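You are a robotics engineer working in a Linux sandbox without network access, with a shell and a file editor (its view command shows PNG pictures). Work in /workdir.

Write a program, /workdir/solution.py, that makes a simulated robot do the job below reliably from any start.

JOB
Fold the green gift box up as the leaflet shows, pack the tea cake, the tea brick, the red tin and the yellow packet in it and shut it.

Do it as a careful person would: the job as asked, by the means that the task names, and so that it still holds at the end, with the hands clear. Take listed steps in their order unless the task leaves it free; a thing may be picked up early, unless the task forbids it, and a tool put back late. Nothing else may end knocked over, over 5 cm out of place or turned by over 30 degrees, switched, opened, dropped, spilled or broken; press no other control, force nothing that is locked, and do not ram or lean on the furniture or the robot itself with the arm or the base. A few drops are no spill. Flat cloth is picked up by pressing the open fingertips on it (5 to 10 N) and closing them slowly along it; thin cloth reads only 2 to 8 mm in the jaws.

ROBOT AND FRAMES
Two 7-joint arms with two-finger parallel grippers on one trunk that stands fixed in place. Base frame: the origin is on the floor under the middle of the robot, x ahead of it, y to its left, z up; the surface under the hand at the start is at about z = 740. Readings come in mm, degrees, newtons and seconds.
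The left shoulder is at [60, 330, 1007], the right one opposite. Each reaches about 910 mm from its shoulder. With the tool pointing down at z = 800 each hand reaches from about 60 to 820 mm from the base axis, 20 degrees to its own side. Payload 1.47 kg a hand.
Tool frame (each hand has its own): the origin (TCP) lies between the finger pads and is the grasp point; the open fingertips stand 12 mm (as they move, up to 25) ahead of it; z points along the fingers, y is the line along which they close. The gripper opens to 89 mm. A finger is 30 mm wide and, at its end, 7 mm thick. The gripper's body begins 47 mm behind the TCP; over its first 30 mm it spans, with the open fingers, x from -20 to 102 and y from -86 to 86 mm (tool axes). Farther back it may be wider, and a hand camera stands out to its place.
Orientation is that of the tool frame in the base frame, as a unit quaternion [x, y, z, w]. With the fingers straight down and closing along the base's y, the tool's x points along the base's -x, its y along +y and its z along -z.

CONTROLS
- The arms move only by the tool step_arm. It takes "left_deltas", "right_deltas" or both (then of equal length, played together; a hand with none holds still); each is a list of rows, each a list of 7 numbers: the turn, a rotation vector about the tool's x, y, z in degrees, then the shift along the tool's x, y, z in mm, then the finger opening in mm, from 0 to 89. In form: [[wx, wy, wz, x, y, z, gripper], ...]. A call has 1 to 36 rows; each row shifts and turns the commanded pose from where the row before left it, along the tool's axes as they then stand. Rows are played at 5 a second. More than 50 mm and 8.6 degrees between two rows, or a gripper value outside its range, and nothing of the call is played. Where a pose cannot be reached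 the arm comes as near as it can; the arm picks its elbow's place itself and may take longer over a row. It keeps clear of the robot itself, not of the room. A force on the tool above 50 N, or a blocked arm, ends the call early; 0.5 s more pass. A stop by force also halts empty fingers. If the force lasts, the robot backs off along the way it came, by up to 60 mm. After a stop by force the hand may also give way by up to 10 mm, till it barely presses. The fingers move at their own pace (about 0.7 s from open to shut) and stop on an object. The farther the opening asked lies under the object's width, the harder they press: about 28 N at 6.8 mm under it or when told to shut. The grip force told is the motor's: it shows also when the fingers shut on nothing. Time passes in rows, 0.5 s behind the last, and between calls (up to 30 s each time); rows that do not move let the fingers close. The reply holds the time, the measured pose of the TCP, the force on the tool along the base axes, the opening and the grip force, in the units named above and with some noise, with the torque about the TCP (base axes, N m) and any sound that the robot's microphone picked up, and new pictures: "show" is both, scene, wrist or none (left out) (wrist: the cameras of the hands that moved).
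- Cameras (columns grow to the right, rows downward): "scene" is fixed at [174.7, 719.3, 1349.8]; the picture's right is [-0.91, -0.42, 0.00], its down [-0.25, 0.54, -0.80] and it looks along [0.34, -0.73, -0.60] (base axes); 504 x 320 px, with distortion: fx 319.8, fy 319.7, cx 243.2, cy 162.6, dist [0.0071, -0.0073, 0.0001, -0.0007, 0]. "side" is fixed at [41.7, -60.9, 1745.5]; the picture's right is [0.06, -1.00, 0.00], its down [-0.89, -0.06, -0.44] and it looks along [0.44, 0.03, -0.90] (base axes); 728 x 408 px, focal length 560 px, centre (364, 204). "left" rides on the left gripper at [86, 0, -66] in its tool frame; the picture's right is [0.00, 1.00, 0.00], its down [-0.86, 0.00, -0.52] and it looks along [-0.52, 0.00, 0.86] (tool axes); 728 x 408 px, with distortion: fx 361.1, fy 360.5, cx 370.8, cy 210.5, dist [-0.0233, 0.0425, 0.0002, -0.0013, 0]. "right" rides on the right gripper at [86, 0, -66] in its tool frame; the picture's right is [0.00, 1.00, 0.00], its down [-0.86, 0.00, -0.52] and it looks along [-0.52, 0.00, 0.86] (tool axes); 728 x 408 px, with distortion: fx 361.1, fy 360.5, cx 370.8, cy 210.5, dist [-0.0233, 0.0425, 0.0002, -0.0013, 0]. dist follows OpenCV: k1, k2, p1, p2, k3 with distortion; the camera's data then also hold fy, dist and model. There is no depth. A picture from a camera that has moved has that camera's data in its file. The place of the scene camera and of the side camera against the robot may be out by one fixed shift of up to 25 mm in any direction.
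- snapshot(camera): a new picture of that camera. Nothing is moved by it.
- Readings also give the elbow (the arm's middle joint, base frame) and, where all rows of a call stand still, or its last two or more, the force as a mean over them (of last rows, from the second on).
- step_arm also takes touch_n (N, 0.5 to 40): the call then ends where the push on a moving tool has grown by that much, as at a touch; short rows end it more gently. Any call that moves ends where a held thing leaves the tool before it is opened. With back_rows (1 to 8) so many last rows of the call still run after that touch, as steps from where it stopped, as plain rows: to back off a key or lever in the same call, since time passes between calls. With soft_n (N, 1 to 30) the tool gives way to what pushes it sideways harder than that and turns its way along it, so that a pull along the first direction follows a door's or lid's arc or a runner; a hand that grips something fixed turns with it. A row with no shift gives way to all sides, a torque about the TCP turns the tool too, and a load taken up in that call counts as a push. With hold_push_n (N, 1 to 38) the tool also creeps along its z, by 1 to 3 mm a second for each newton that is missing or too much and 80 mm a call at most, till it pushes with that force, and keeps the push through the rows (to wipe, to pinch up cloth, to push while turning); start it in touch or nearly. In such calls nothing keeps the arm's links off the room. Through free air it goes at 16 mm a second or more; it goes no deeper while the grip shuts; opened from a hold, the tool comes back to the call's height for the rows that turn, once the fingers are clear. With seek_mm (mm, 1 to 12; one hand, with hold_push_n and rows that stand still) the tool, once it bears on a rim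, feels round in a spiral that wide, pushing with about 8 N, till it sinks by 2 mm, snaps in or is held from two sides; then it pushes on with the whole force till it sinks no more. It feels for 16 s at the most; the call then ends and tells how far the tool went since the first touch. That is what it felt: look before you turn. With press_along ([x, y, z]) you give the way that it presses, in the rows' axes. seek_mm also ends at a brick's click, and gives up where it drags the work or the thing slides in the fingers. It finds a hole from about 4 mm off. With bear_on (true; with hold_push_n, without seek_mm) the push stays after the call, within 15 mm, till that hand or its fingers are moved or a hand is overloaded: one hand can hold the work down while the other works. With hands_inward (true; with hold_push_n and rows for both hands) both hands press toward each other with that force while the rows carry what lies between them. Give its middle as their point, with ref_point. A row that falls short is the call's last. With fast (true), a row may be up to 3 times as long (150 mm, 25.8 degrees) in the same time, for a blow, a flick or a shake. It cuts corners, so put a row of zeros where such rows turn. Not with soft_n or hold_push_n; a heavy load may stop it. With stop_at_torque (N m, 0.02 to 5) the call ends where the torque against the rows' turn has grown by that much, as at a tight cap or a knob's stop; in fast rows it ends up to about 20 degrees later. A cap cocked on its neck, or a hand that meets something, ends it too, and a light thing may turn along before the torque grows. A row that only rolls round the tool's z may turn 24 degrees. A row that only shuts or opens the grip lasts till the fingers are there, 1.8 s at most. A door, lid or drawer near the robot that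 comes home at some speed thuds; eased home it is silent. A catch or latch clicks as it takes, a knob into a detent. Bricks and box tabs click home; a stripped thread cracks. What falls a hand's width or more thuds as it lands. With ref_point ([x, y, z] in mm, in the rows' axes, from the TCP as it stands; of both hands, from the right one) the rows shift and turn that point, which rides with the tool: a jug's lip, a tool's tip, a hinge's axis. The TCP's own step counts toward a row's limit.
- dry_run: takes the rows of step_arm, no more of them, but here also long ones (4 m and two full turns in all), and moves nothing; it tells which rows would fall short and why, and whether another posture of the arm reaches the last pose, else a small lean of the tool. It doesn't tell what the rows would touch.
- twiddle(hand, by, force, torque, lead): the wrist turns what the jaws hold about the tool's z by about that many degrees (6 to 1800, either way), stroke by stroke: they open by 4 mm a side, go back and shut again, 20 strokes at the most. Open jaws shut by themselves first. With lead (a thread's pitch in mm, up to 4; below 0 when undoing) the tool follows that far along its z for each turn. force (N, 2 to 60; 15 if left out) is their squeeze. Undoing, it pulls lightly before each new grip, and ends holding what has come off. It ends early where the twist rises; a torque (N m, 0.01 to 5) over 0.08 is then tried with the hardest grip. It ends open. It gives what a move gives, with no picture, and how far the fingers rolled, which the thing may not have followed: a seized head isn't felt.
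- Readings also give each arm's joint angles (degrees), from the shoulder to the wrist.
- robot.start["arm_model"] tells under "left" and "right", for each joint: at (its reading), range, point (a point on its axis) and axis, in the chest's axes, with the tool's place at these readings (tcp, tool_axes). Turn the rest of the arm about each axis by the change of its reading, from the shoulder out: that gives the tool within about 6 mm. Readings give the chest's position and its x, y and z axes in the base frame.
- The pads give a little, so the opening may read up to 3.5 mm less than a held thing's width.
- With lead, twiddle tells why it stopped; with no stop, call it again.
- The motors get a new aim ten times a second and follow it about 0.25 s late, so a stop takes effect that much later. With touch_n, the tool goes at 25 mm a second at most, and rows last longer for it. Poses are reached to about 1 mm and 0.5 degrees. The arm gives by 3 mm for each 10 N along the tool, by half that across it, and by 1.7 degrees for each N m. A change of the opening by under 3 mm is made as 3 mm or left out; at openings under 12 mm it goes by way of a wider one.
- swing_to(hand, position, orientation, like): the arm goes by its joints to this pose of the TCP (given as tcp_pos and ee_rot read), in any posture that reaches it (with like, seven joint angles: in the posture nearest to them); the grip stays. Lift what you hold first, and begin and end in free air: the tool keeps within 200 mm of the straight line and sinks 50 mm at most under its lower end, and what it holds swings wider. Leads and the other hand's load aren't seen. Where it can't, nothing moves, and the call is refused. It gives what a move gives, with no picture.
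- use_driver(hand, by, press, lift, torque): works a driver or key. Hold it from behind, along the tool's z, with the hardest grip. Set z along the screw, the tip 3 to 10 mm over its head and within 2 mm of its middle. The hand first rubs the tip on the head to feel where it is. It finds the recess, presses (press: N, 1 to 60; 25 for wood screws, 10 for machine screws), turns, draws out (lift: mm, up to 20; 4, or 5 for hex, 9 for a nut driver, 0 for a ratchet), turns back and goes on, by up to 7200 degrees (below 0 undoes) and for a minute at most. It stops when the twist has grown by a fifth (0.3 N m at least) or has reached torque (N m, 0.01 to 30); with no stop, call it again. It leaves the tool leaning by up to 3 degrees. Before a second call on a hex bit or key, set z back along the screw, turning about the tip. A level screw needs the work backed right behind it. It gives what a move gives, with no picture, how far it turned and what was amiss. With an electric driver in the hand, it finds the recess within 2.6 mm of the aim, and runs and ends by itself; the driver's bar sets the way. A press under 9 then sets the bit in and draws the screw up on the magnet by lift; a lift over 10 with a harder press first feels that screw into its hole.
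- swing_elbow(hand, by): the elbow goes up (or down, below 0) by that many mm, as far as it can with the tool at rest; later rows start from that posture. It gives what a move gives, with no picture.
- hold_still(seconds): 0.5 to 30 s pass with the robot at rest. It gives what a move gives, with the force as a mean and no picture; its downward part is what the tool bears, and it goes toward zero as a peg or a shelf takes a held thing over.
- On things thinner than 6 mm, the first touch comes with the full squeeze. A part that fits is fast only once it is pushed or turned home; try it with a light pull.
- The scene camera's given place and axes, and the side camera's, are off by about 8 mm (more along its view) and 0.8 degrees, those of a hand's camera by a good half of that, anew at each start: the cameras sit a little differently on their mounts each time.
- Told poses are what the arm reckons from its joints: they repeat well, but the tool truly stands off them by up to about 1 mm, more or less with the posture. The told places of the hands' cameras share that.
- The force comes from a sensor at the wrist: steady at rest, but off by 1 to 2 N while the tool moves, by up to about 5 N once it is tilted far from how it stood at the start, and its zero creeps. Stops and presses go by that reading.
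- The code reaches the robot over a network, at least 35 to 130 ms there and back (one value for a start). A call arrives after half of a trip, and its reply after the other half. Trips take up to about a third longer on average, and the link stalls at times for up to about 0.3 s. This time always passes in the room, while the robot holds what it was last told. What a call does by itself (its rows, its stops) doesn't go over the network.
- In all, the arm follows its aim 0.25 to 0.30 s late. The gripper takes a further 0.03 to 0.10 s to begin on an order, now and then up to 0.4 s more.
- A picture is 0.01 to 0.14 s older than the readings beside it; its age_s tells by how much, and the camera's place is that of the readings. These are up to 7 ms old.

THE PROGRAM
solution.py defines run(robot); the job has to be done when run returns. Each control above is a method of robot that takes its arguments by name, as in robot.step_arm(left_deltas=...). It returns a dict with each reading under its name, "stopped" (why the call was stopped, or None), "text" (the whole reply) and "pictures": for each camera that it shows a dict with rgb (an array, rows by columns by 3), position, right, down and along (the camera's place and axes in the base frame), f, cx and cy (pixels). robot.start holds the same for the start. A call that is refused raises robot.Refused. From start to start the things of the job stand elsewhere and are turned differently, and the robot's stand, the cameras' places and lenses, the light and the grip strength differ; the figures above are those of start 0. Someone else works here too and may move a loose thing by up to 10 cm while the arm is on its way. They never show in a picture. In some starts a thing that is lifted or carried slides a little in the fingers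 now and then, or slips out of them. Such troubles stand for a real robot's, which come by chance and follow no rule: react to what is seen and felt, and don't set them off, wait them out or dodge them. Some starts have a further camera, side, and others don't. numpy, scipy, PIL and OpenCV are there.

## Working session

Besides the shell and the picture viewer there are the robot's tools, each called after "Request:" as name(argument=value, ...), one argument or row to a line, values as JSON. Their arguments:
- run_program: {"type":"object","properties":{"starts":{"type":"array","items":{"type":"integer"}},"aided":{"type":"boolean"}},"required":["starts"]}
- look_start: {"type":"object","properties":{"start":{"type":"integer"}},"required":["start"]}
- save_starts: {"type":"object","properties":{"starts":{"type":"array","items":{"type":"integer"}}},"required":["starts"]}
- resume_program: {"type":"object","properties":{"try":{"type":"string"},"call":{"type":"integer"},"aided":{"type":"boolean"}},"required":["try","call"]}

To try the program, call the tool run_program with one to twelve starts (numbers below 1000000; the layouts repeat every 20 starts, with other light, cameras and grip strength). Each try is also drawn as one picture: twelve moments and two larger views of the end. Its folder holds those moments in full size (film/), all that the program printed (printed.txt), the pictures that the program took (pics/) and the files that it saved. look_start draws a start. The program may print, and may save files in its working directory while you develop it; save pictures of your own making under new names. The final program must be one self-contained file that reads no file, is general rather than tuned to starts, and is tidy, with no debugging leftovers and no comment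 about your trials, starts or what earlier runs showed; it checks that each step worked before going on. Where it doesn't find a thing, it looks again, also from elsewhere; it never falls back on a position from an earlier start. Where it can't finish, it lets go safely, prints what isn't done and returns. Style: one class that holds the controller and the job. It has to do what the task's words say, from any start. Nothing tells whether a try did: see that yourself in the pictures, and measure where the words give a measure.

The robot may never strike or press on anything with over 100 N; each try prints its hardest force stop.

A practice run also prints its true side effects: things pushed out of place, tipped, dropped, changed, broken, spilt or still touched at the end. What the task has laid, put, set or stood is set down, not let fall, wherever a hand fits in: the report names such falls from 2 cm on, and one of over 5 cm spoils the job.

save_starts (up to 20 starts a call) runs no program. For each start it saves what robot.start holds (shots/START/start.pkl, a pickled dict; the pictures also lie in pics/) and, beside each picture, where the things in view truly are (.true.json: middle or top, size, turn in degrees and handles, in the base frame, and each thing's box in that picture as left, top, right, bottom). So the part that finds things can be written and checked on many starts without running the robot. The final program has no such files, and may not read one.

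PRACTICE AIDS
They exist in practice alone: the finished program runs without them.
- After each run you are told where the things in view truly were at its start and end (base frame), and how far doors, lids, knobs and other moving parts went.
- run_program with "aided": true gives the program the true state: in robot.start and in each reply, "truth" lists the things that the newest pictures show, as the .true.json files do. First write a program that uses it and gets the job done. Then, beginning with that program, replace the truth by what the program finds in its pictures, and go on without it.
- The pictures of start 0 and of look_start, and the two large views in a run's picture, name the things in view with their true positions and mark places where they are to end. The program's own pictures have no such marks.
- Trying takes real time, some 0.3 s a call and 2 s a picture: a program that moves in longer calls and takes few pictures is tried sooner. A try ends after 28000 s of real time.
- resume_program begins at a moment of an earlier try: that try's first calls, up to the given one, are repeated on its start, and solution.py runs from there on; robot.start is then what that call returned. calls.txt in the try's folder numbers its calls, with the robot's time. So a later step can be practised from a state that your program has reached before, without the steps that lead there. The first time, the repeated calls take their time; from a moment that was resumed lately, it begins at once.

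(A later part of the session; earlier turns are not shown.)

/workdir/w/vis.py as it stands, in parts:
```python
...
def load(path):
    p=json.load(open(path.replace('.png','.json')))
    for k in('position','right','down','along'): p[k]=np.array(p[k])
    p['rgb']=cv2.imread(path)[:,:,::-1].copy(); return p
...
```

```bash
cd /workdir && cat src/30_fold.py src/40_pack.py src/50_shut.py src/90_dev.py
```

```text
    # ---- folding

    @staticmethod
    def at_edge(flap, angle, lean, gap, below=0.0, offset=0.0):
        """An open hand, leaning outward, whose outer finger meets a flap with its pad so far past the edge."""
        radial, normal = cosd(angle) * flap.out + sind(angle) * Z, cosd(angle) * Z - sind(angle) * flap.out
        along, across = -sind(lean) * flap.out - cosd(lean) * Z, cosd(lean) * flap.out - sind(lean) * Z
        edge = flap.crease + flap.length * radial - (1.5 if below else 0.7) * normal
        corner = edge + below * (along if angle + lean < 90 else -radial)
        return Pose(corner - across * gap / 2 + offset, aim(along, np.cross(flap.out, Z)), gap)

    def on_edge(self, hand, flap, angle, lean, gap, below, inward, upward):
        """The same, pushing toward the crease and round it with these forces."""
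        force = upward * (cosd(angle) * Z - sind(angle) * flap.out) - inward * (cosd(angle) * flap.out + sind(angle) * Z)
        return self.at_edge(flap, angle, lean, gap, below, self.give(hand, force) + 0.1 * (force @ flap.out) * flap.out)

    @staticmethod
    def strokes(flap, lean):
        """Steps (see on_edge) that lift a flap off the table by its edge, and then bend it over by its face."""
        gap = min(flap.length + 8, 56)
        lift = ((0, np.degrees(3.6 / gap), gap, 0, 18, -2), (8, -3, gap, 0, 21, 2), (16, -2, gap + 4, 0, 24, 4),
                (25, 3, gap + 4, 0, 21, 4), (35, 8, gap + 4, 0, 19, 4), (45, 13, gap + 4, 0, 18, 4))
        bend = ((15, 6, gap, 10, 3, 0), (25, 8, gap, 10, 7, 2), (35, 10, 40, 10, 8, 4), (50, 12, 32, 10, 6, 4), (65, 12, 24, 10, 5, 3),
                *((angle, 12 + (lean - 12) * share, 17, 11, 0, 4 + 2 * share)
                  for angle, share in zip(np.linspace(78, OVERFOLD, 6), (0.2, 0.5, 0.8, 1, 1, 1))))
        return lift, bend

    def outline(self, flap, lean):
        lift, bend = self.strokes(flap, lean)
        return [self.at_edge(flap, 0, 6, lift[0][2], 0, 15 * flap.out + 50 * Z)] + [self.at_edge(flap, *step[:4]) for step in lift + bend]

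    def bend_up(self, work, seconds):
        """Each hand raises its flap from the table and creases it; work maps a hand to its flap and its last lean."""
        def each(way, **options):
            self.move_both({hand: way(hand, flap, *self.strokes(flap, lean)) for hand, (flap, lean) in work.items()}, **options)

        names = [f.name for f, _ in work.values()] #D
        each(lambda hand, flap, lift, bend: [self.at_edge(flap, 0, 6, lift[0][2], 0, 7 * flap.out + up * Z) for up in (4, 4, -1.5, -1.5)])
        each(lambda hand, flap, lift, bend: [self.at_edge(flap, 0, 6, lift[0][2], 0, -1.5 * Z), self.on_edge(hand, flap, 0, 6, lift[0][2], 0, 16, -5)], step=4)
        self.rep('preload', work, names) #D
        each(lambda hand, flap, lift, bend: [self.on_edge(hand, flap, *step) for step in lift], step=4, swing=4)
        self.rep('first', work, names) #D
        each(lambda hand, flap, lift, bend: [self.on_edge(hand, flap, 30, 8, lift[-1][2], 0, 3, 0), self.at_edge(flap, 20, 6, lift[-1][2], 0, 12 * flap.out),
                                             self.at_edge(flap, *bend[0][:4], 10 * flap.out)], step=8)
        each(lambda hand, flap, lift, bend: [self.on_edge(hand, flap, *step) for step in bend], step=6, swing=4)
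        self.rep('second', work, names) #D
        self.state = self.robot.hold_still(seconds=seconds)
        self.rep('held', work, names) #D
        each(lambda hand, flap, lift, bend: [self.at_edge(flap, *step[:4]) for step in bend[:4:-1]]
             + [self.at_edge(flap, 66, 8, 30, 10, up * Z) for up in (0, 40)], step=12)
        self.rep('free', work, names) #D

    def squeeze_up(self, flaps, seconds):
        """Raises two opposite flaps by pushing them toward each other."""
        leans = (18, 8, 28, 0, 36)
        plans, picks = self.best_pair(*([self.outline(flap, lean) for lean in leans] for flap in flaps), handicap=1)
        self.bend_up({self.travel(plan, alone=plan is plans[0]): (flap, leans[pick]) for plan, flap, pick in zip(plans, flaps, picks)}, seconds)

    def hold_down(self, spot, away, force, ways):
        """One hand presses the card to the table at a spot while the other goes to where one of the ways begins."""
        stances = [aim(-cosd(lean) * Z - sind(lean) * away, away) for lean in (0, 15, 30)]
        poses = [[Pose(spot + (15 * abs(axes[2, 0]) + lift) * Z, axes, 60) for lift in (60, 0)] for axes in stances]
        (holder, worker), (stance, index) = self.best_pair(poses, ways, handicap=1)
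        hand, down = self.travel(holder), poses[stance][1]
        self.move(hand, [down._replace(tip=down.tip + 8 * Z)])
        self.move(hand, [down._replace(tip=down.tip + lift) for lift in (3 * Z, self.give(hand, -force * (Z + away / 4)))], step=4)
        self.rep('holding', [hand], []) #D
        return self.travel(worker, alone=False), index

    def let_go(self, hand):
        now = self.pose(hand, aimed=False)
        self.move(hand, [now, Pose(now.tip + 70 * Z, now.axes, now.gap + 4)], step=25)

    @staticmethod
    def ear_way(side, end, wall):
        """Way points for shut fingers to push an ear in; side and end are signs along x and y, wall is the side's angle."""
        up, inward = cosd(wall) * side * X + sind(wall) * Z, cosd(wall) * Z - sind(wall) * side * X

        def pose(angle, clear=0.0, rise=0.0):
            along, normal = cosd(angle) * end * Y + sind(angle) * inward, cosd(angle) * inward - sind(angle) * end * Y
            roll = np.clip(angle, 45, 135) - 90
            facing = cosd(roll) * side * X + sind(roll) * end * Y
            tip = np.array([side * 86.5, end * 78.2, 1.5]) + 18 * up + 36 * along - (9 + clear) * normal
            return Pose(tip + rise * Z, aim(-Z, side * facing), 0)

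        return [pose(0, 26, 50), pose(0, 26), *(pose(angle) for angle in np.linspace(0, 152, 10)), pose(110), pose(76, 6), pose(76, 6, 55)]

    def fold_ears(self, end, walls):
        ways = [self.ear_way(side, end, wall) for side, wall in zip((1, -1), walls)]
        hand, _ = self.hold_down(np.array([0, 105 if end < 0 else -105, CARD]), -end * Y, 25, [ways[0] + ways[1]])
        for way, name in zip(ways, 'RL'):
            self.move(hand, way[:2])
            self.move(hand, way[2:-3], step=12)
            name += 'BF'[end < 0] + 'E' #D
            self.rep('over', [hand], [name, name[0] + 'S']) #D
            self.state = self.robot.hold_still(seconds=6)
            self.move(hand, way[-3:], step=20)
            self.rep('open', [hand], [name, name[0] + 'S']) #D
        self.let_go(OTHER[hand])

    @staticmethod
    def rolling(wall, bend):
        """The inner finger pushes the inner wall, ever nearer its edge, while the outer one stays outside the front wall.

        wall is the front wall's angle, bend that of the two creases along its top together.
        """
        def way(angle):
            return sind(angle) * Z - cosd(angle) * Y

        radius = np.interp(bend, [100, 150], [34, 43])
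        pad = (FRONT.crease + 47.1 * way(wall) + 6.7 * way(wall + min(0.8 * bend, 97)) + radius * way(wall + bend)
               + 4.5 * way(wall + bend - 90) - 3 * (Y + Z))
        gap = 46 if bend < 110 else pad[1] - FRONT.crease[1] + CARD / 2
        return Pose(pad - gap / 2 * Y, aim(-Z, -X), gap)

    def fold_front(self):
        gap = 56
        lift = [(angle, lean, gap, 0, push, 2 * (angle > 0)) for angle, lean, push in
                ((0, 3.7, 18), (6, -1, 20), (14, -1, 22), (25, 4, 22), (35, 9, 20), (45, 15, 20), (56, 22, 20))]
        bend = [self.at_edge(FRONT._replace(length=chord), angle, 12, 40, 11) for angle, chord in
                ((9, 108), (9, 97), (14, 94), (22, 92), (35, 90), (55, 89), (75, 89))]
        push = [self.rolling(wall, bend) for wall, bend in ((22, 22), (35, 28), (50, 32), (65, 36), (80, 40), (90, 45))]
        roll = [self.rolling(90, angle) for angle in (60, 75, 90, 104, 116, 128, 140, 150)]
        outline = [self.at_edge(INNER, 0, 6, gap, 0, 50 * Z - 15 * Y)] + [self.at_edge(INNER, *step[:4]) for step in lift] + bend + push + roll
        hand, _ = self.hold_down(np.array([0, 45, CARD]), Y, 35, [outline])
        names = ['FW', 'WT', 'IW', 'RS', 'LS', 'RFE', 'LFE'] #D
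        self.move(hand, [self.at_edge(INNER, 0, 6, gap, 0, -7 * Y + up * Z) for up in (4, 4, -1.5, -1.5)])
        self.move(hand, [self.at_edge(INNER, 0, 6, gap, 0, -1.5 * Z), self.on_edge(hand, INNER, 0, 6, gap, 0, 16, -5)], step=4)
        self.rep('preload', [hand], names) #D
        for i in range(0, 7, 2): #D
            self.move(hand, [self.on_edge(hand, INNER, *step) for step in lift[i:i + 2]], step=3, swing=4)
            self.rep('first', [hand], names) #D
        self.move(hand, [self.on_edge(hand, INNER, 40, 14, gap, 0, 3, 0), self.at_edge(INNER, 25, 10, gap, 0, -14 * Y), bend[0]], step=10)
        self.rep('free', [hand], names) #D
        for i in range(1, 7, 2): #D
            self.move(hand, bend[i:i + 2], step=8)
            self.rep('second', [hand], names) #D
        outside = push[0]._replace(tip=push[0].tip - 25 * Y - 8 * Z)
        self.move(hand, [bend[-2], bend[-2]._replace(tip=bend[-2].tip + 40 * Z - 15 * Y), outside._replace(tip=outside.tip + 70 * Z), outside], step=25)
        self.rep('outside', [hand], names) #D
        self.move(hand, push, step=10)
        self.rep('up', [hand], names) #D
        self.move(hand, roll, step=4)
        self.rep('roll', [hand], names) #D
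        self.move(hand, [Pose(np.array([0, -83.1 + max(gap, 10) / 2, 6]), roll[0].axes, gap) for gap in (26, 26, 20, 20, 14, 14, 0, 0, 0, 0)])
        self.rep('clamp', [hand], names) #D
        self.shift(hand, 3 * Z, gap=30)
        self.shift(hand, 70 * Z)
        self.let_go(OTHER[hand])

    def fold_tuck(self, seconds):
        leans = (15, 5, 25)
        hand, pick = self.hold_down(np.array([0, 168, CARD]), -Y, 38, [self.outline(TUCK, lean) for lean in leans])
        self.bend_up({hand: (TUCK, leans[pick])}, seconds)
        self.let_go(OTHER[hand])

    # ---- packing

    def pack(self, tea, middle, heading):
        """Puts a tea in its place; it lies at middle with its length along heading (box frame)."""
        grip, wide = tea.width - 5, tea.width + 24
        ways = []
        for roll, end in product(np.arange(0, 180, tea.symmetry or 45), (Y, -Y)):
            taken, put = aim(-Z, turn(Z, heading + roll) @ X), aim(-Z, end)
            ways.append([Pose(np.array([*middle, 70]), taken, wide), Pose(np.array([*middle, 5]), taken, wide),
                         Pose(np.array([*middle, 75]), taken, grip), Pose(np.array([*tea.place, 75]), put, grip),
                         Pose(np.array([*tea.place, 5 + CARD]), put, grip)])
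        plan, index = self.best_plan(ways)
        hand, (above, down, up, over, inside) = self.travel(plan), ways[index]
        self.move(hand, [down, down], step=25)
        self.move(hand, [down._replace(gap=grip)] * 4)
        print('grip', self.width(hand), self.state[hand + '_finger_force']) #D
        self.move(hand, [up, over, over, over], step=30, carrying=True)
        print('weight', self.force(hand)) #D
        self.move(hand, [inside._replace(tip=inside.tip + 6 * Z)], step=20, carrying=True)
        self.move(hand, [inside._replace(tip=inside.tip - 2 * Z)], step=2, touch_n=3, carrying=True)
        print('down', self.pose(hand, False).tip, self.force(hand)) #D
        self.shift(hand, 0, gap=tea.width + 8)
        self.shift(hand, 70 * Z, step=25)

    # ---- shutting

    @staticmethod
    def on_lid(back, lid, along, off=0.0):
        """A point so far along the lid and so far off its inner side, with the back wall and the lid at these angles from the table."""
        return (np.array([0, 81.6, 1.5]) + 47 * np.array([0, cosd(back), sind(back)])
                + along * np.array([0, cosd(lid), sind(lid)]) + off * np.array([0, -sind(lid), cosd(lid)]))

    @staticmethod
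    def shoehorn(lean, x=0.0, offset=0.0):
        """Fingertips on the front wall's top, leaning outward, with their narrow sides just inside the wall."""
        axes = aim(sind(lean) * Y - cosd(lean) * Z, -Y)
        return Pose(np.array([x, -82.5, WALL]) + 3 * axes[:, 0] + offset, axes, 36)

    def behind_lid(self, back, lid, radius, lean=30, clear=0.0):
        """Fingers, leaning back, whose narrow sides or tips touch the lid's outer face so far from its hinge."""
        axes, outward = aim(-sind(lean) * Y - cosd(lean) * Z, Y), sind(lid) * Y - cosd(lid) * Z
        if lid + lean < 90:
            return Pose(self.on_lid(back, lid, LID + 1.5, -1.5) + (LID - radius) * axes[:, 2] + (15 + clear) * axes[:, 0], axes, 36)
        return Pose(self.on_lid(back, lid, radius, -1.5) + (15 * abs(outward @ axes[:, 0]) + clear) * outward, axes, 36)

    def wing_way(self, side):
        """Way points to take a wing by its faces and raise the lid and the back wall by it."""
        def pinch(angle, gap=0, out=0):
            along = sind(angle - 32) * Y - cosd(angle - 32) * Z
            return Pose(self.on_lid(angle, angle, 85, 18) + side * 83 * X - out * along, aim(along, -Y), gap)

        return [pinch(0, 30, 55), pinch(0, 30), *(pinch(angle) for angle in (0, 12, 24, 36, 48, 60, 45, 30)), pinch(30, 30), pinch(30, 30, 55)]

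    def shut(self):
        names = ['BW', 'LID', 'FLAP', 'RW', 'LW', 'RBE', 'LBE'] #D
        raises = [self.wing_way(side) for side in (1, -1)]
        outside = self.behind_lid(22, 22, 135, clear=22)
        over = [self.behind_lid(*step) for step in ((24, 24, 135), (38, 42, 133), (50, 59, 130), (65, 80, 120), (80, 100, 108), (90, 115, 100),
                                                    (90, 130, 100), (90, 143, 101), (90, 155, 102))]
        (holder, worker), (_, pick) = self.best_pair([[self.shoehorn(22, 0, 50 * Z), self.shoehorn(22)]], raises)
        other = self.travel(holder)
        self.move(other, [self.shoehorn(22, 0, 6 * Z)], step=25)
        press = self.give(other, -20 * Z)
        self.move(other, [self.shoehorn(22, 0, press)], step=3)
        hand, way = self.travel(worker, alone=False), raises[pick]
        self.move(hand, [way[1]] * 2 + [way[2]] * 4, step=25)
        self.rep('pinch', [hand, other], names) #D
        self.move(hand, way[3:8], step=20, carrying=True)
        self.rep('lift', [hand, other], names) #D
        self.move(hand, way[8:], step=25)
        self.rep('free', [hand, other], names) #D
        self.travel(self.best_plan([[outside._replace(tip=outside.tip + 70 * Z + 30 * Y), outside, *over]], [hand])[0], alone=False)
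        self.move(hand, [outside], step=30)
        for pose in over: #D
            self.move(hand, [pose], step=15)
            self.rep('push', [hand], names) #D
        for lid, lean in ((157, 12), (160, 4), (164, 0), (168, 0), (172, 0)): #D
            self.move_both({hand: [self.behind_lid(90, lid, 103)], other: [self.shoehorn(lean, 0, press)]}, step=3, swing=3)
            self.rep('tuck', [hand, other], names) #D
        self.move(other, [self.shoehorn(12, 0, press), self.shoehorn(15, 0, 3 * Z), self.shoehorn(22, 0, 20 * Z - 20 * Y)._replace(gap=40)], step=10)
        self.rep('off', [hand], names) #D
        for lid in (176, 180, 182): #D
            self.move(hand, [self.behind_lid(90, lid, 103)], step=3)
            self.rep('press', [hand], names) #D
        self.state = self.robot.hold_still(seconds=30)
        self.rep('held', [hand], names) #D
        self.shift(hand, 40 * Z, step=5)
        self.rep('free', [hand], names) #D

    def rep(self, m, hands, names): #D
        snd = [l for l in self.state.get('text', '').split('\n') if 'sound' in l or 'click' in l.lower()] #D
        a = see(self, quiet=True, cams=('side', *hands) if len(names) > 3 else ('side',)) #D
        print(m, *[f"{h[0]} {self.pose(h, False).tip} F{self.force(h)} g{self.width(h)}" for h in hands], *[f"{n}={a[n]:.0f}" for n in names if n in a], *(['box %.0f %.0f %.0f %.0f %.0f' % a['box']] if 'box' in a else []), *snd) #D
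```

```bash
cd /workdir && cat w/vis.py && for e in 15 16 19 20 21; do echo "--- e$e"; cat w/e$e.py; done; ls shots/0 shots/0/pics; cat shots/0/pics/*side.true.json | head -c 3000; ls runs
```

```text
import cv2,numpy as np,pickle,json
def project(p,P):
    P=np.asarray(P,float); d=P-p['position']
    x=d@p['right']; y=d@p['down']; z=d@p['along']
    zz=np.maximum(z,1e-3)
    x=x/zz; y=y/zz
    if 'dist' in p:
        k1,k2,p1,p2,k3=p['dist']; r=np.minimum(x*x+y*y,4); s=1+k1*r+k2*r*r+k3*r**3
        x,y=x*s+2*p1*x*y+p2*(r+2*x*x),y*s+p1*(r+2*y*y)+2*p2*x*y
    return np.stack([p['cx']+p['f']*x,p['cy']+p.get('fy',p['f'])*y],-1)
def load(path):
    p=json.load(open(path.replace('.png','.json')))
    for k in('position','right','down','along'): p[k]=np.array(p[k])
    p['rgb']=cv2.imread(path)[:,:,::-1].copy(); return p
def rect(p,c,yaw,xr,yr,s,z=743):
    a=np.radians(yaw); ex=np.array([np.cos(a),np.sin(a),0]); ey=np.array([-np.sin(a),np.cos(a),0])
    X,Y=np.meshgrid(np.arange(xr[0],xr[1],1/s),np.arange(yr[0],yr[1],1/s),indexing='ij')
    P=np.array([c[0],c[1],z])+X[...,None]*ex+Y[...,None]*ey
    uv=project(p,P).astype(np.float32)
    return cv2.remap(p['rgb'],uv[...,0],uv[...,1],cv2.INTER_CUBIC)
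--- e15

def run(robot):
    b=GiftBoxJob(robot); truth(b,robot.start,True)
    b.squeeze_up(SIDES,25)
    for end in (1,-1):
        b.park('left'); b.park('right'); see(b,setbox=True)
        b.fold_ears(end,(b.ang['RS'],b.ang['LS']))
    b.park('left'); b.park('right'); see(b)
--- e16

def run(robot):
    b=GiftBoxJob(robot); see(b,setbox=True)
    b.fold_front()
    b.park('left'); b.park('right'); see(b)
--- e19

def run(robot):
    b=GiftBoxJob(robot); see(b,setbox=True)
    b.squeeze_up(WINGS,25)
    b.park('left'); b.park('right'); see(b,setbox=True)
    b.fold_tuck(25)
    b.park('left'); b.park('right'); see(b,setbox=True)
--- e20

def run(robot):
    b=GiftBoxJob(robot); see(b,setbox=True)
    for tea in TEAS:
        t=b.tr[tea.name]; b.pack(tea,b.to_box(t['centre'])[:2],t['yaw']-b.yaw)
    b.park('left'); b.park('right'); see(b,setbox=True)
    for tea in TEAS: print(b.to_box(b.tr[tea.name]['centre']),b.tr[tea.name]['yaw']-b.yaw)
    b.raise_lid()
--- e21

def run(robot):
    b=GiftBoxJob(robot); see(b,setbox=True)
    ways = [b.ear_way(side, 1, 89) for side in (1,-1)]
    ways=[[w[7]._replace(tip=w[7].tip+60*Z+12*Y),w[7]._replace(tip=w[7].tip+12*Y)]+w[7:] for w in ways]
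    hand,_=b.hold_down(np.array([0,235,CARD]),Y,20,[ways[0]+ways[1]])
    for way,n in zip(ways,('RBE','LBE')):
        b.move(hand,way[:2]); b.move(hand,way[2:-3],step=12); b.rep('over',[hand],[n]); b.state=robot.hold_still(seconds=6)
        b.move(hand,way[-3:],step=20); b.rep('open',[hand],[n])
    b.let_go(OTHER[hand])
    b.park('left'); b.park('right'); see(b,setbox=True)
    b.shut()
    b.park('left'); b.park('right'); see(b,setbox=True)
    robot.hold_still(seconds=20); see(b)
shots/0:
pics
start.pkl

shots/0/pics:
000_left.json
000_left.png
000_left.true.json
000_right.json
000_right.png
000_right.true.json
000_scene.json
000_scene.png
000_scene.true.json
000_side.json
000_side.png
000_side.true.json
{"time_s": 0.0, "things": [{"name": "green gift box", "centre": [443.0, 84.0, 741.0], "size": [173.0, 163.0, 3.0], "yaw": -177.0, "tilt": 0, "foot_top_z": [740.0, 743.0], "box": [252, 206, 342, 292]}, {"name": "tea cake", "centre": [552.0, 333.0, 750.0], "size": [56.0, 56.0, 20.0], "yaw": -88.0, "tilt": 0, "foot_top_z": [740.0, 760.0], "box": [167, 180, 196, 202]}, {"name": "green gift box inside", "top": [444.0, 83.0, 743.0], "size": [146.0, 126.0], "yaw": -177.0}, {"name": "tea brick", "centre": [517.0, -395.0, 749.0], "size": [58.0, 42.0, 19.0], "yaw": 95.0, "tilt": 0, "foot_top_z": [740.0, 759.0], "box": [530, 212, 566, 236]}, {"name": "red tin", "centre": [378.0, 382.0, 750.0], "size": [53.0, 53.0, 21.0], "yaw": 154.0, "tilt": 0, "foot_top_z": [740.0, 761.0], "box": [120, 255, 152, 284]}, {"name": "yellow packet", "centre": [354.0, -461.0, 750.0], "size": [50.0, 50.0, 21.0], "yaw": 141.0, "tilt": 0, "foot_top_z": [740.0, 761.0], "box": [571, 288, 613, 328]}, {"name": "green gift box front wall", "centre": [438.0, 189.0, 741.0], "moves": "turns", "axis": [1.0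, 0.05, 0.0], "pivot": [440.0, 166.0, 741.0], "now": -0.0, "shut_open": [90.0, 0.0], "box": [226, 205, 260, 291]}, {"name": "green gift box wall top", "centre": [437.0, 216.0, 741.0], "moves": "turns", "axis": [1.0, 0.05, 0.0], "pivot": [437.0, 213.0, 741.0], "now": -0.0, "shut_open": [90.0, 0.0], "box": [223, 207, 237, 289]}, {"name": "green gift box inner wall", "centre": [436.0, 243.0, 741.0], "handles": [[435.0, 258.0, 741.0]], "moves": "turns", "axis": [1.0, 0.05, 0.0], "pivot": [437.0, 220.0, 741.0], "now": 0.0, "shut_open": [90.0, 0.0], "box": [199, 207, 233, 289]}, {"name": "green gift box right front ear", "centre": [328.0, 186.0, 741.0], "handles": [[332.0, 209.0, 741.0]], "moves": "turns", "axis": [1.0, 0.05, 0.0], "pivot": [329.0, 157.0, 741.0], "now": -0.0, "shut_open": [90.0, 0.0], "box": [219, 291, 254, 314]}, {"name": "green gift box lid", "centre": [453.0, -121.0, 741.0], "moves": "turns", "axis": [-1.0, -0.05, 0.0], "pivot": [450.0, -44.0, 741.0], "now": 0.0, "shut_open": [90.0, 0.0], "box": [365, 209, 448, 290]}, {"name": "green gift box lid flap", "centre": [458.0, -216.0, 741.0], "handles": [[459.0, -228.0, 741.0]], "moves": "turns", "axis": [-1.0, -0.05, 0.0], "pivot": [457.0, -197.0, 741.0], "now": 0.0, "shut_open": [90.0, 0.0], "box": [443, 212, 468, 287]}, {"name": "green gift box left front ear", "centre": [548.0, 197.0, 741.0], "handles": [[538.0, 219.0, 741.0]], "moves": "turns", "axis": [1.0, 0.05, 0.0], "pivot": [550.0, 168.0, 741.0], "now": -0.0, "shut_open": [90.0, 0.0], "box": [232, 186, 264, 205]}, {"name": "green gift box right lid wing", "centre": [354.0, -129.0, 741.0], "handles": [[341.0, -140.0, 741.0]], "moves": "turns", "axis": [-0.05, 1.0, 0.0], "pivot": [372.0, -125.0, 741.0], "now": 0.0, "shut_open": [90.0, 0.0], "box": [369, 289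, 444, 310]}, {"name": "green gift box right side", "centre": [333.0, 79.0, 741.0], "moves": "turns", "axis": [-0.05, 002_start0
003_start0
004_start0
005_start0
006_start0
007_start0
008_start0
009_start0
010_start0
011_start0
012_start0
013_start0
014_start0
015_start0
016_start0
017_start0
018_start0
019_start0
020_start0
021_start0
022_start0
023_start0
024_start0
025_start0
026_start0
026_start13
026_start3
027_start0
028_start0
029_start0
030_start0
031_start0
032_start0
033_start0
034_start0
035_start0
036_start0
037_start0
038_start0
039_start0
040_start0
041_start0
```

View /workdir/w/scenes.png

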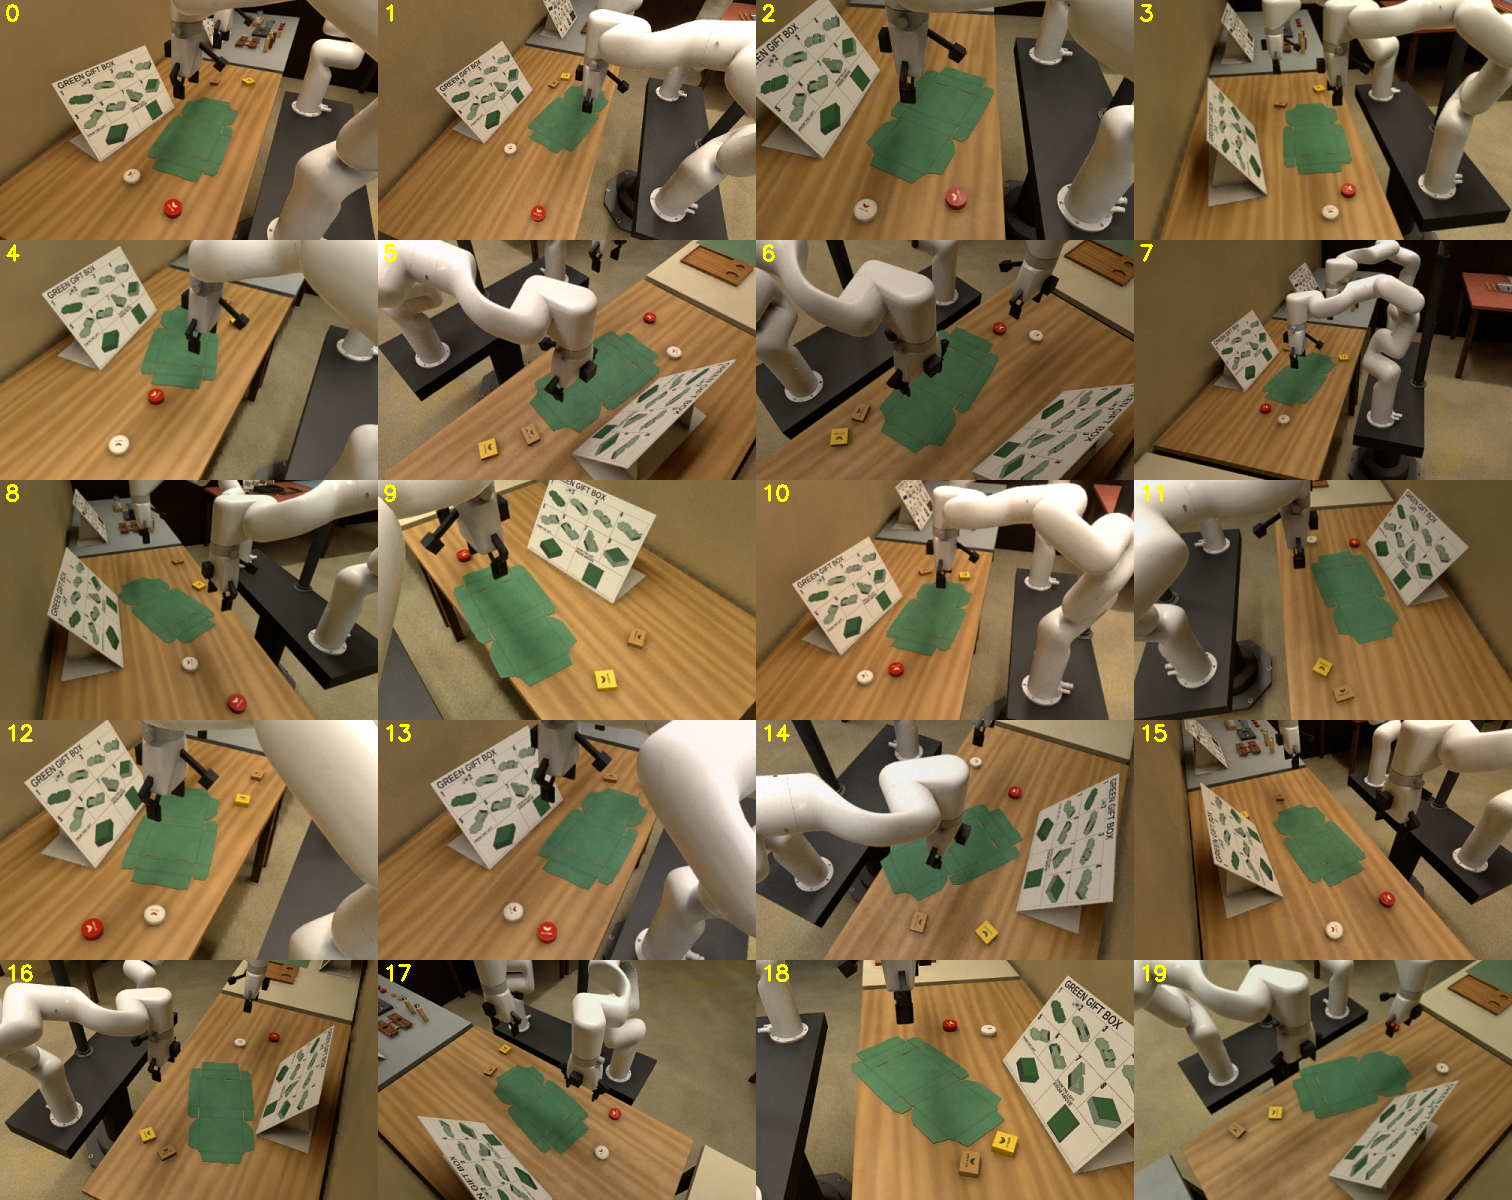

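```bash
cd /workdir && python3 -c "
import cv2,numpy as np
for cam in ('left','right'):
    ims=[]
    for i in range(20):
        im=cv2.resize(cv2.imread(f'shots/{i}/pics/000_{cam}.png'),(364,204),interpolation=cv2.INTER_AREA)
        cv2.putText(im,str(i),(3,18),0,.6,(0,255,255),2); ims.append(im)
    cv2.imwrite(f'w/{cam}s.png',np.vstack([np.hstack(ims[k:k+4]) for k in range(0,20,4)]))
"; cat shots/0/pics/000_left.json; python3 -c "
import pickle
for i in range(20):
    s=pickle.load(open(f'/workdir/shots/{i}/start.pkl','rb'))
    print(i,s['left_tcp_pos'],s['right_tcp_pos'],s['chest position'],[ (k,v['rgb'].shape[:2],round(v['f'])) for k,v in s['pictures'].items()])
print(s.keys(), s['pictures']['left'].keys())
"
```

```text
{"position": [337.7, 185.6, 1103.5], "right": [-0.0003, 1.0, -0.0003], "down": [0.856, 0.0005, 0.5171], "along": [0.5171, -0.0001, -0.856], "f": 361.1, "cx": 370.8, "cy": 210.5, "fy": 360.5, "dist": [-0.0233, 0.0425, 0.0002, -0.0013, 0], "model": "radial", "age_s": 0.035}0 [424.0, 185.4, 1036.9] [434.9, -157.6, 1052.5] [-0.1, 0.0, 1007.0] [('scene', (320, 504), 320), ('right', (408, 728), 361), ('left', (408, 728), 361), ('side', (408, 728), 560)]
1 [418.9, 198.6, 1040.7] [450.1, -106.7, 1010.9] [-0.2, 0.1, 1006.9] [('scene', (320, 504), 282), ('right', (408, 728), 361), ('left', (408, 728), 361), ('side', (408, 728), 540)]
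2 [482.0, 230.5, 1001.9] [441.3, -139.5, 1056.3] [-0.0, -0.1, 1006.8] [('scene', (320, 504), 407), ('right', (408, 728), 361), ('left', (408, 728), 361), ('side', (408, 728), 531)]
3 [413.1, 209.1, 1070.1] [584.3, -212.5, 985.4] [-0.1, 0.2, 1007.0] [('scene', (320, 504), 439), ('right', (408, 728), 361), ('left', (408, 728), 361), ('side', (408, 728), 493)]
4 [467.9, 165.0, 979.8] [606.9, -245.0, 973.5] [0.0, 0.0, 1007.0] [('scene', (320, 504), 367), ('right', (408, 728), 361), ('left', (408, 728), 361), ('side', (408, 728), 390)]
5 [402.9, 227.3, 1043.6] [622.8, -164.0, 971.8] [0.0, -0.1, 1007.0] [('scene', (320, 504), 361), ('right', (408, 728), 361), ('left', (408, 728), 361), ('side', (408, 728), 536)]
6 [468.2, 256.4, 1025.5] [447.2, -118.2, 1023.1] [-0.0, -0.1, 1006.9] [('scene', (320, 504), 386), ('right', (408, 728), 361), ('left', (408, 728), 361), ('side', (408, 728), 470)]
7 [422.6, 405.8, 1048.9] [387.0, -62.1, 1059.0] [-0.0, 0.1, 1007.1] [('scene', (320, 504), 439), ('right', (408, 728), 361), ('left', (408, 728), 361), ('side', (408, 728), 490)]
8 [474.9, 243.9, 975.3] [606.8, -265.2, 984.1] [-0.1, -0.1, 1007.0] [('scene', (320, 504), 322), ('right', (408, 728), 361), ('left', (408, 728), 361), ('side', (408, 728), 446)]
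9 [396.8, 239.4, 1056.2] [389.0, -45.2, 1082.0] [0.2, 0.1, 1006.9] [('scene', (320, 504), 413), ('right', (408, 728), 361), ('left', (408, 728), 361), ('side', (408, 728), 392)]
10 [417.4, 199.8, 1043.2] [437.9, -150.7, 1060.6] [0.0, -0.0, 1006.9] [('scene', (320, 504), 439), ('right', (408, 728), 361), ('left', (408, 728), 361), ('side', (408, 728), 346)]
11 [448.1, 114.3, 1023.3] [420.8, -192.9, 1079.5] [-0.1, -0.0, 1006.9] [('scene', (320, 504), 349), ('right', (408, 728), 361), ('left', (408, 728), 361), ('side', (408, 728), 560)]
12 [429.2, 173.1, 1050.4] [564.7, -339.3, 983.1] [-0.0, -0.1, 1007.1] [('scene', (320, 504), 439), ('right', (408, 728), 361), ('left', (408, 728), 361), ('side', (408, 728), 560)]
13 [392.0, 246.1, 1081.3] [436.8, -154.2, 1062.4] [0.1, -0.1, 1007.1] [('scene', (320, 504), 384), ('right', (408, 728), 361), ('left', (408, 728), 361), ('side', (408, 728), 560)]
14 [416.4, 201.7, 1056.9] [462.7, -177.9, 985.5] [-0.2, 0.0, 1007.1] [('scene', (320, 504), 360), ('right', (408, 728), 361), ('left', (408, 728), 361), ('side', (408, 728), 386)]
15 [467.9, 258.0, 1012.7] [571.1, -297.0, 984.2] [0.0, -0.1, 1007.1] [('scene', (320, 504), 305), ('right', (408, 728), 361), ('left', (408, 728), 361), ('side', (408, 728), 521)]
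16 [572.8, 323.5, 1000.8] [426.6, -179.1, 1018.4] [0.1, -0.1, 1007.1] [('scene', (320, 504), 430), ('right', (408, 728), 361), ('left', (408, 728), 361), ('side', (408, 728), 549)]
17 [425.5, 322.6, 1014.1] [390.3, -30.7, 1081.8] [0.0, 0.0, 1007.0] [('scene', (320, 504), 292), ('right', (408, 728), 361), ('left', (408, 728), 361), ('side', (408, 728), 371)]
18 [487.6, 217.5, 1001.1] [444.3, -131.1, 1060.1] [0.1, 0.1, 1006.7] [('scene', (320, 504), 439), ('right', (408, 728), 361), ('left', (408, 728), 361), ('side', (408, 728), 498)]
19 [474.9, 244.9, 978.3] [428.9, -175.3, 1048.6] [-0.1, 0.1, 1006.9] [('scene', (320, 504), 347), ('right', (408, 728), 361), ('left', (408, 728), 361), ('side', (408, 728), 481)]
dict_keys(['stopped', 'text', 'time_s', 'left_tcp_pos', 'left_ee_rot', 'left_ft_force', 'left_torque', 'left_gripper_width', 'left_finger_force', 'left_joint angles', 'left_elbow', 'right_tcp_pos', 'right_ee_rot', 'right_ft_force', 'right_torque', 'right_gripper_width', 'right_finger_force', 'right_joint angles', 'right_elbow', 'chest position', 'chest axes', 'pictures', 'arm_model']) dict_keys(['position', 'right', 'down', 'along', 'f', 'cx', 'cy', 'fy', 'dist', 'model', 'age_s', 'rgb'])
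```

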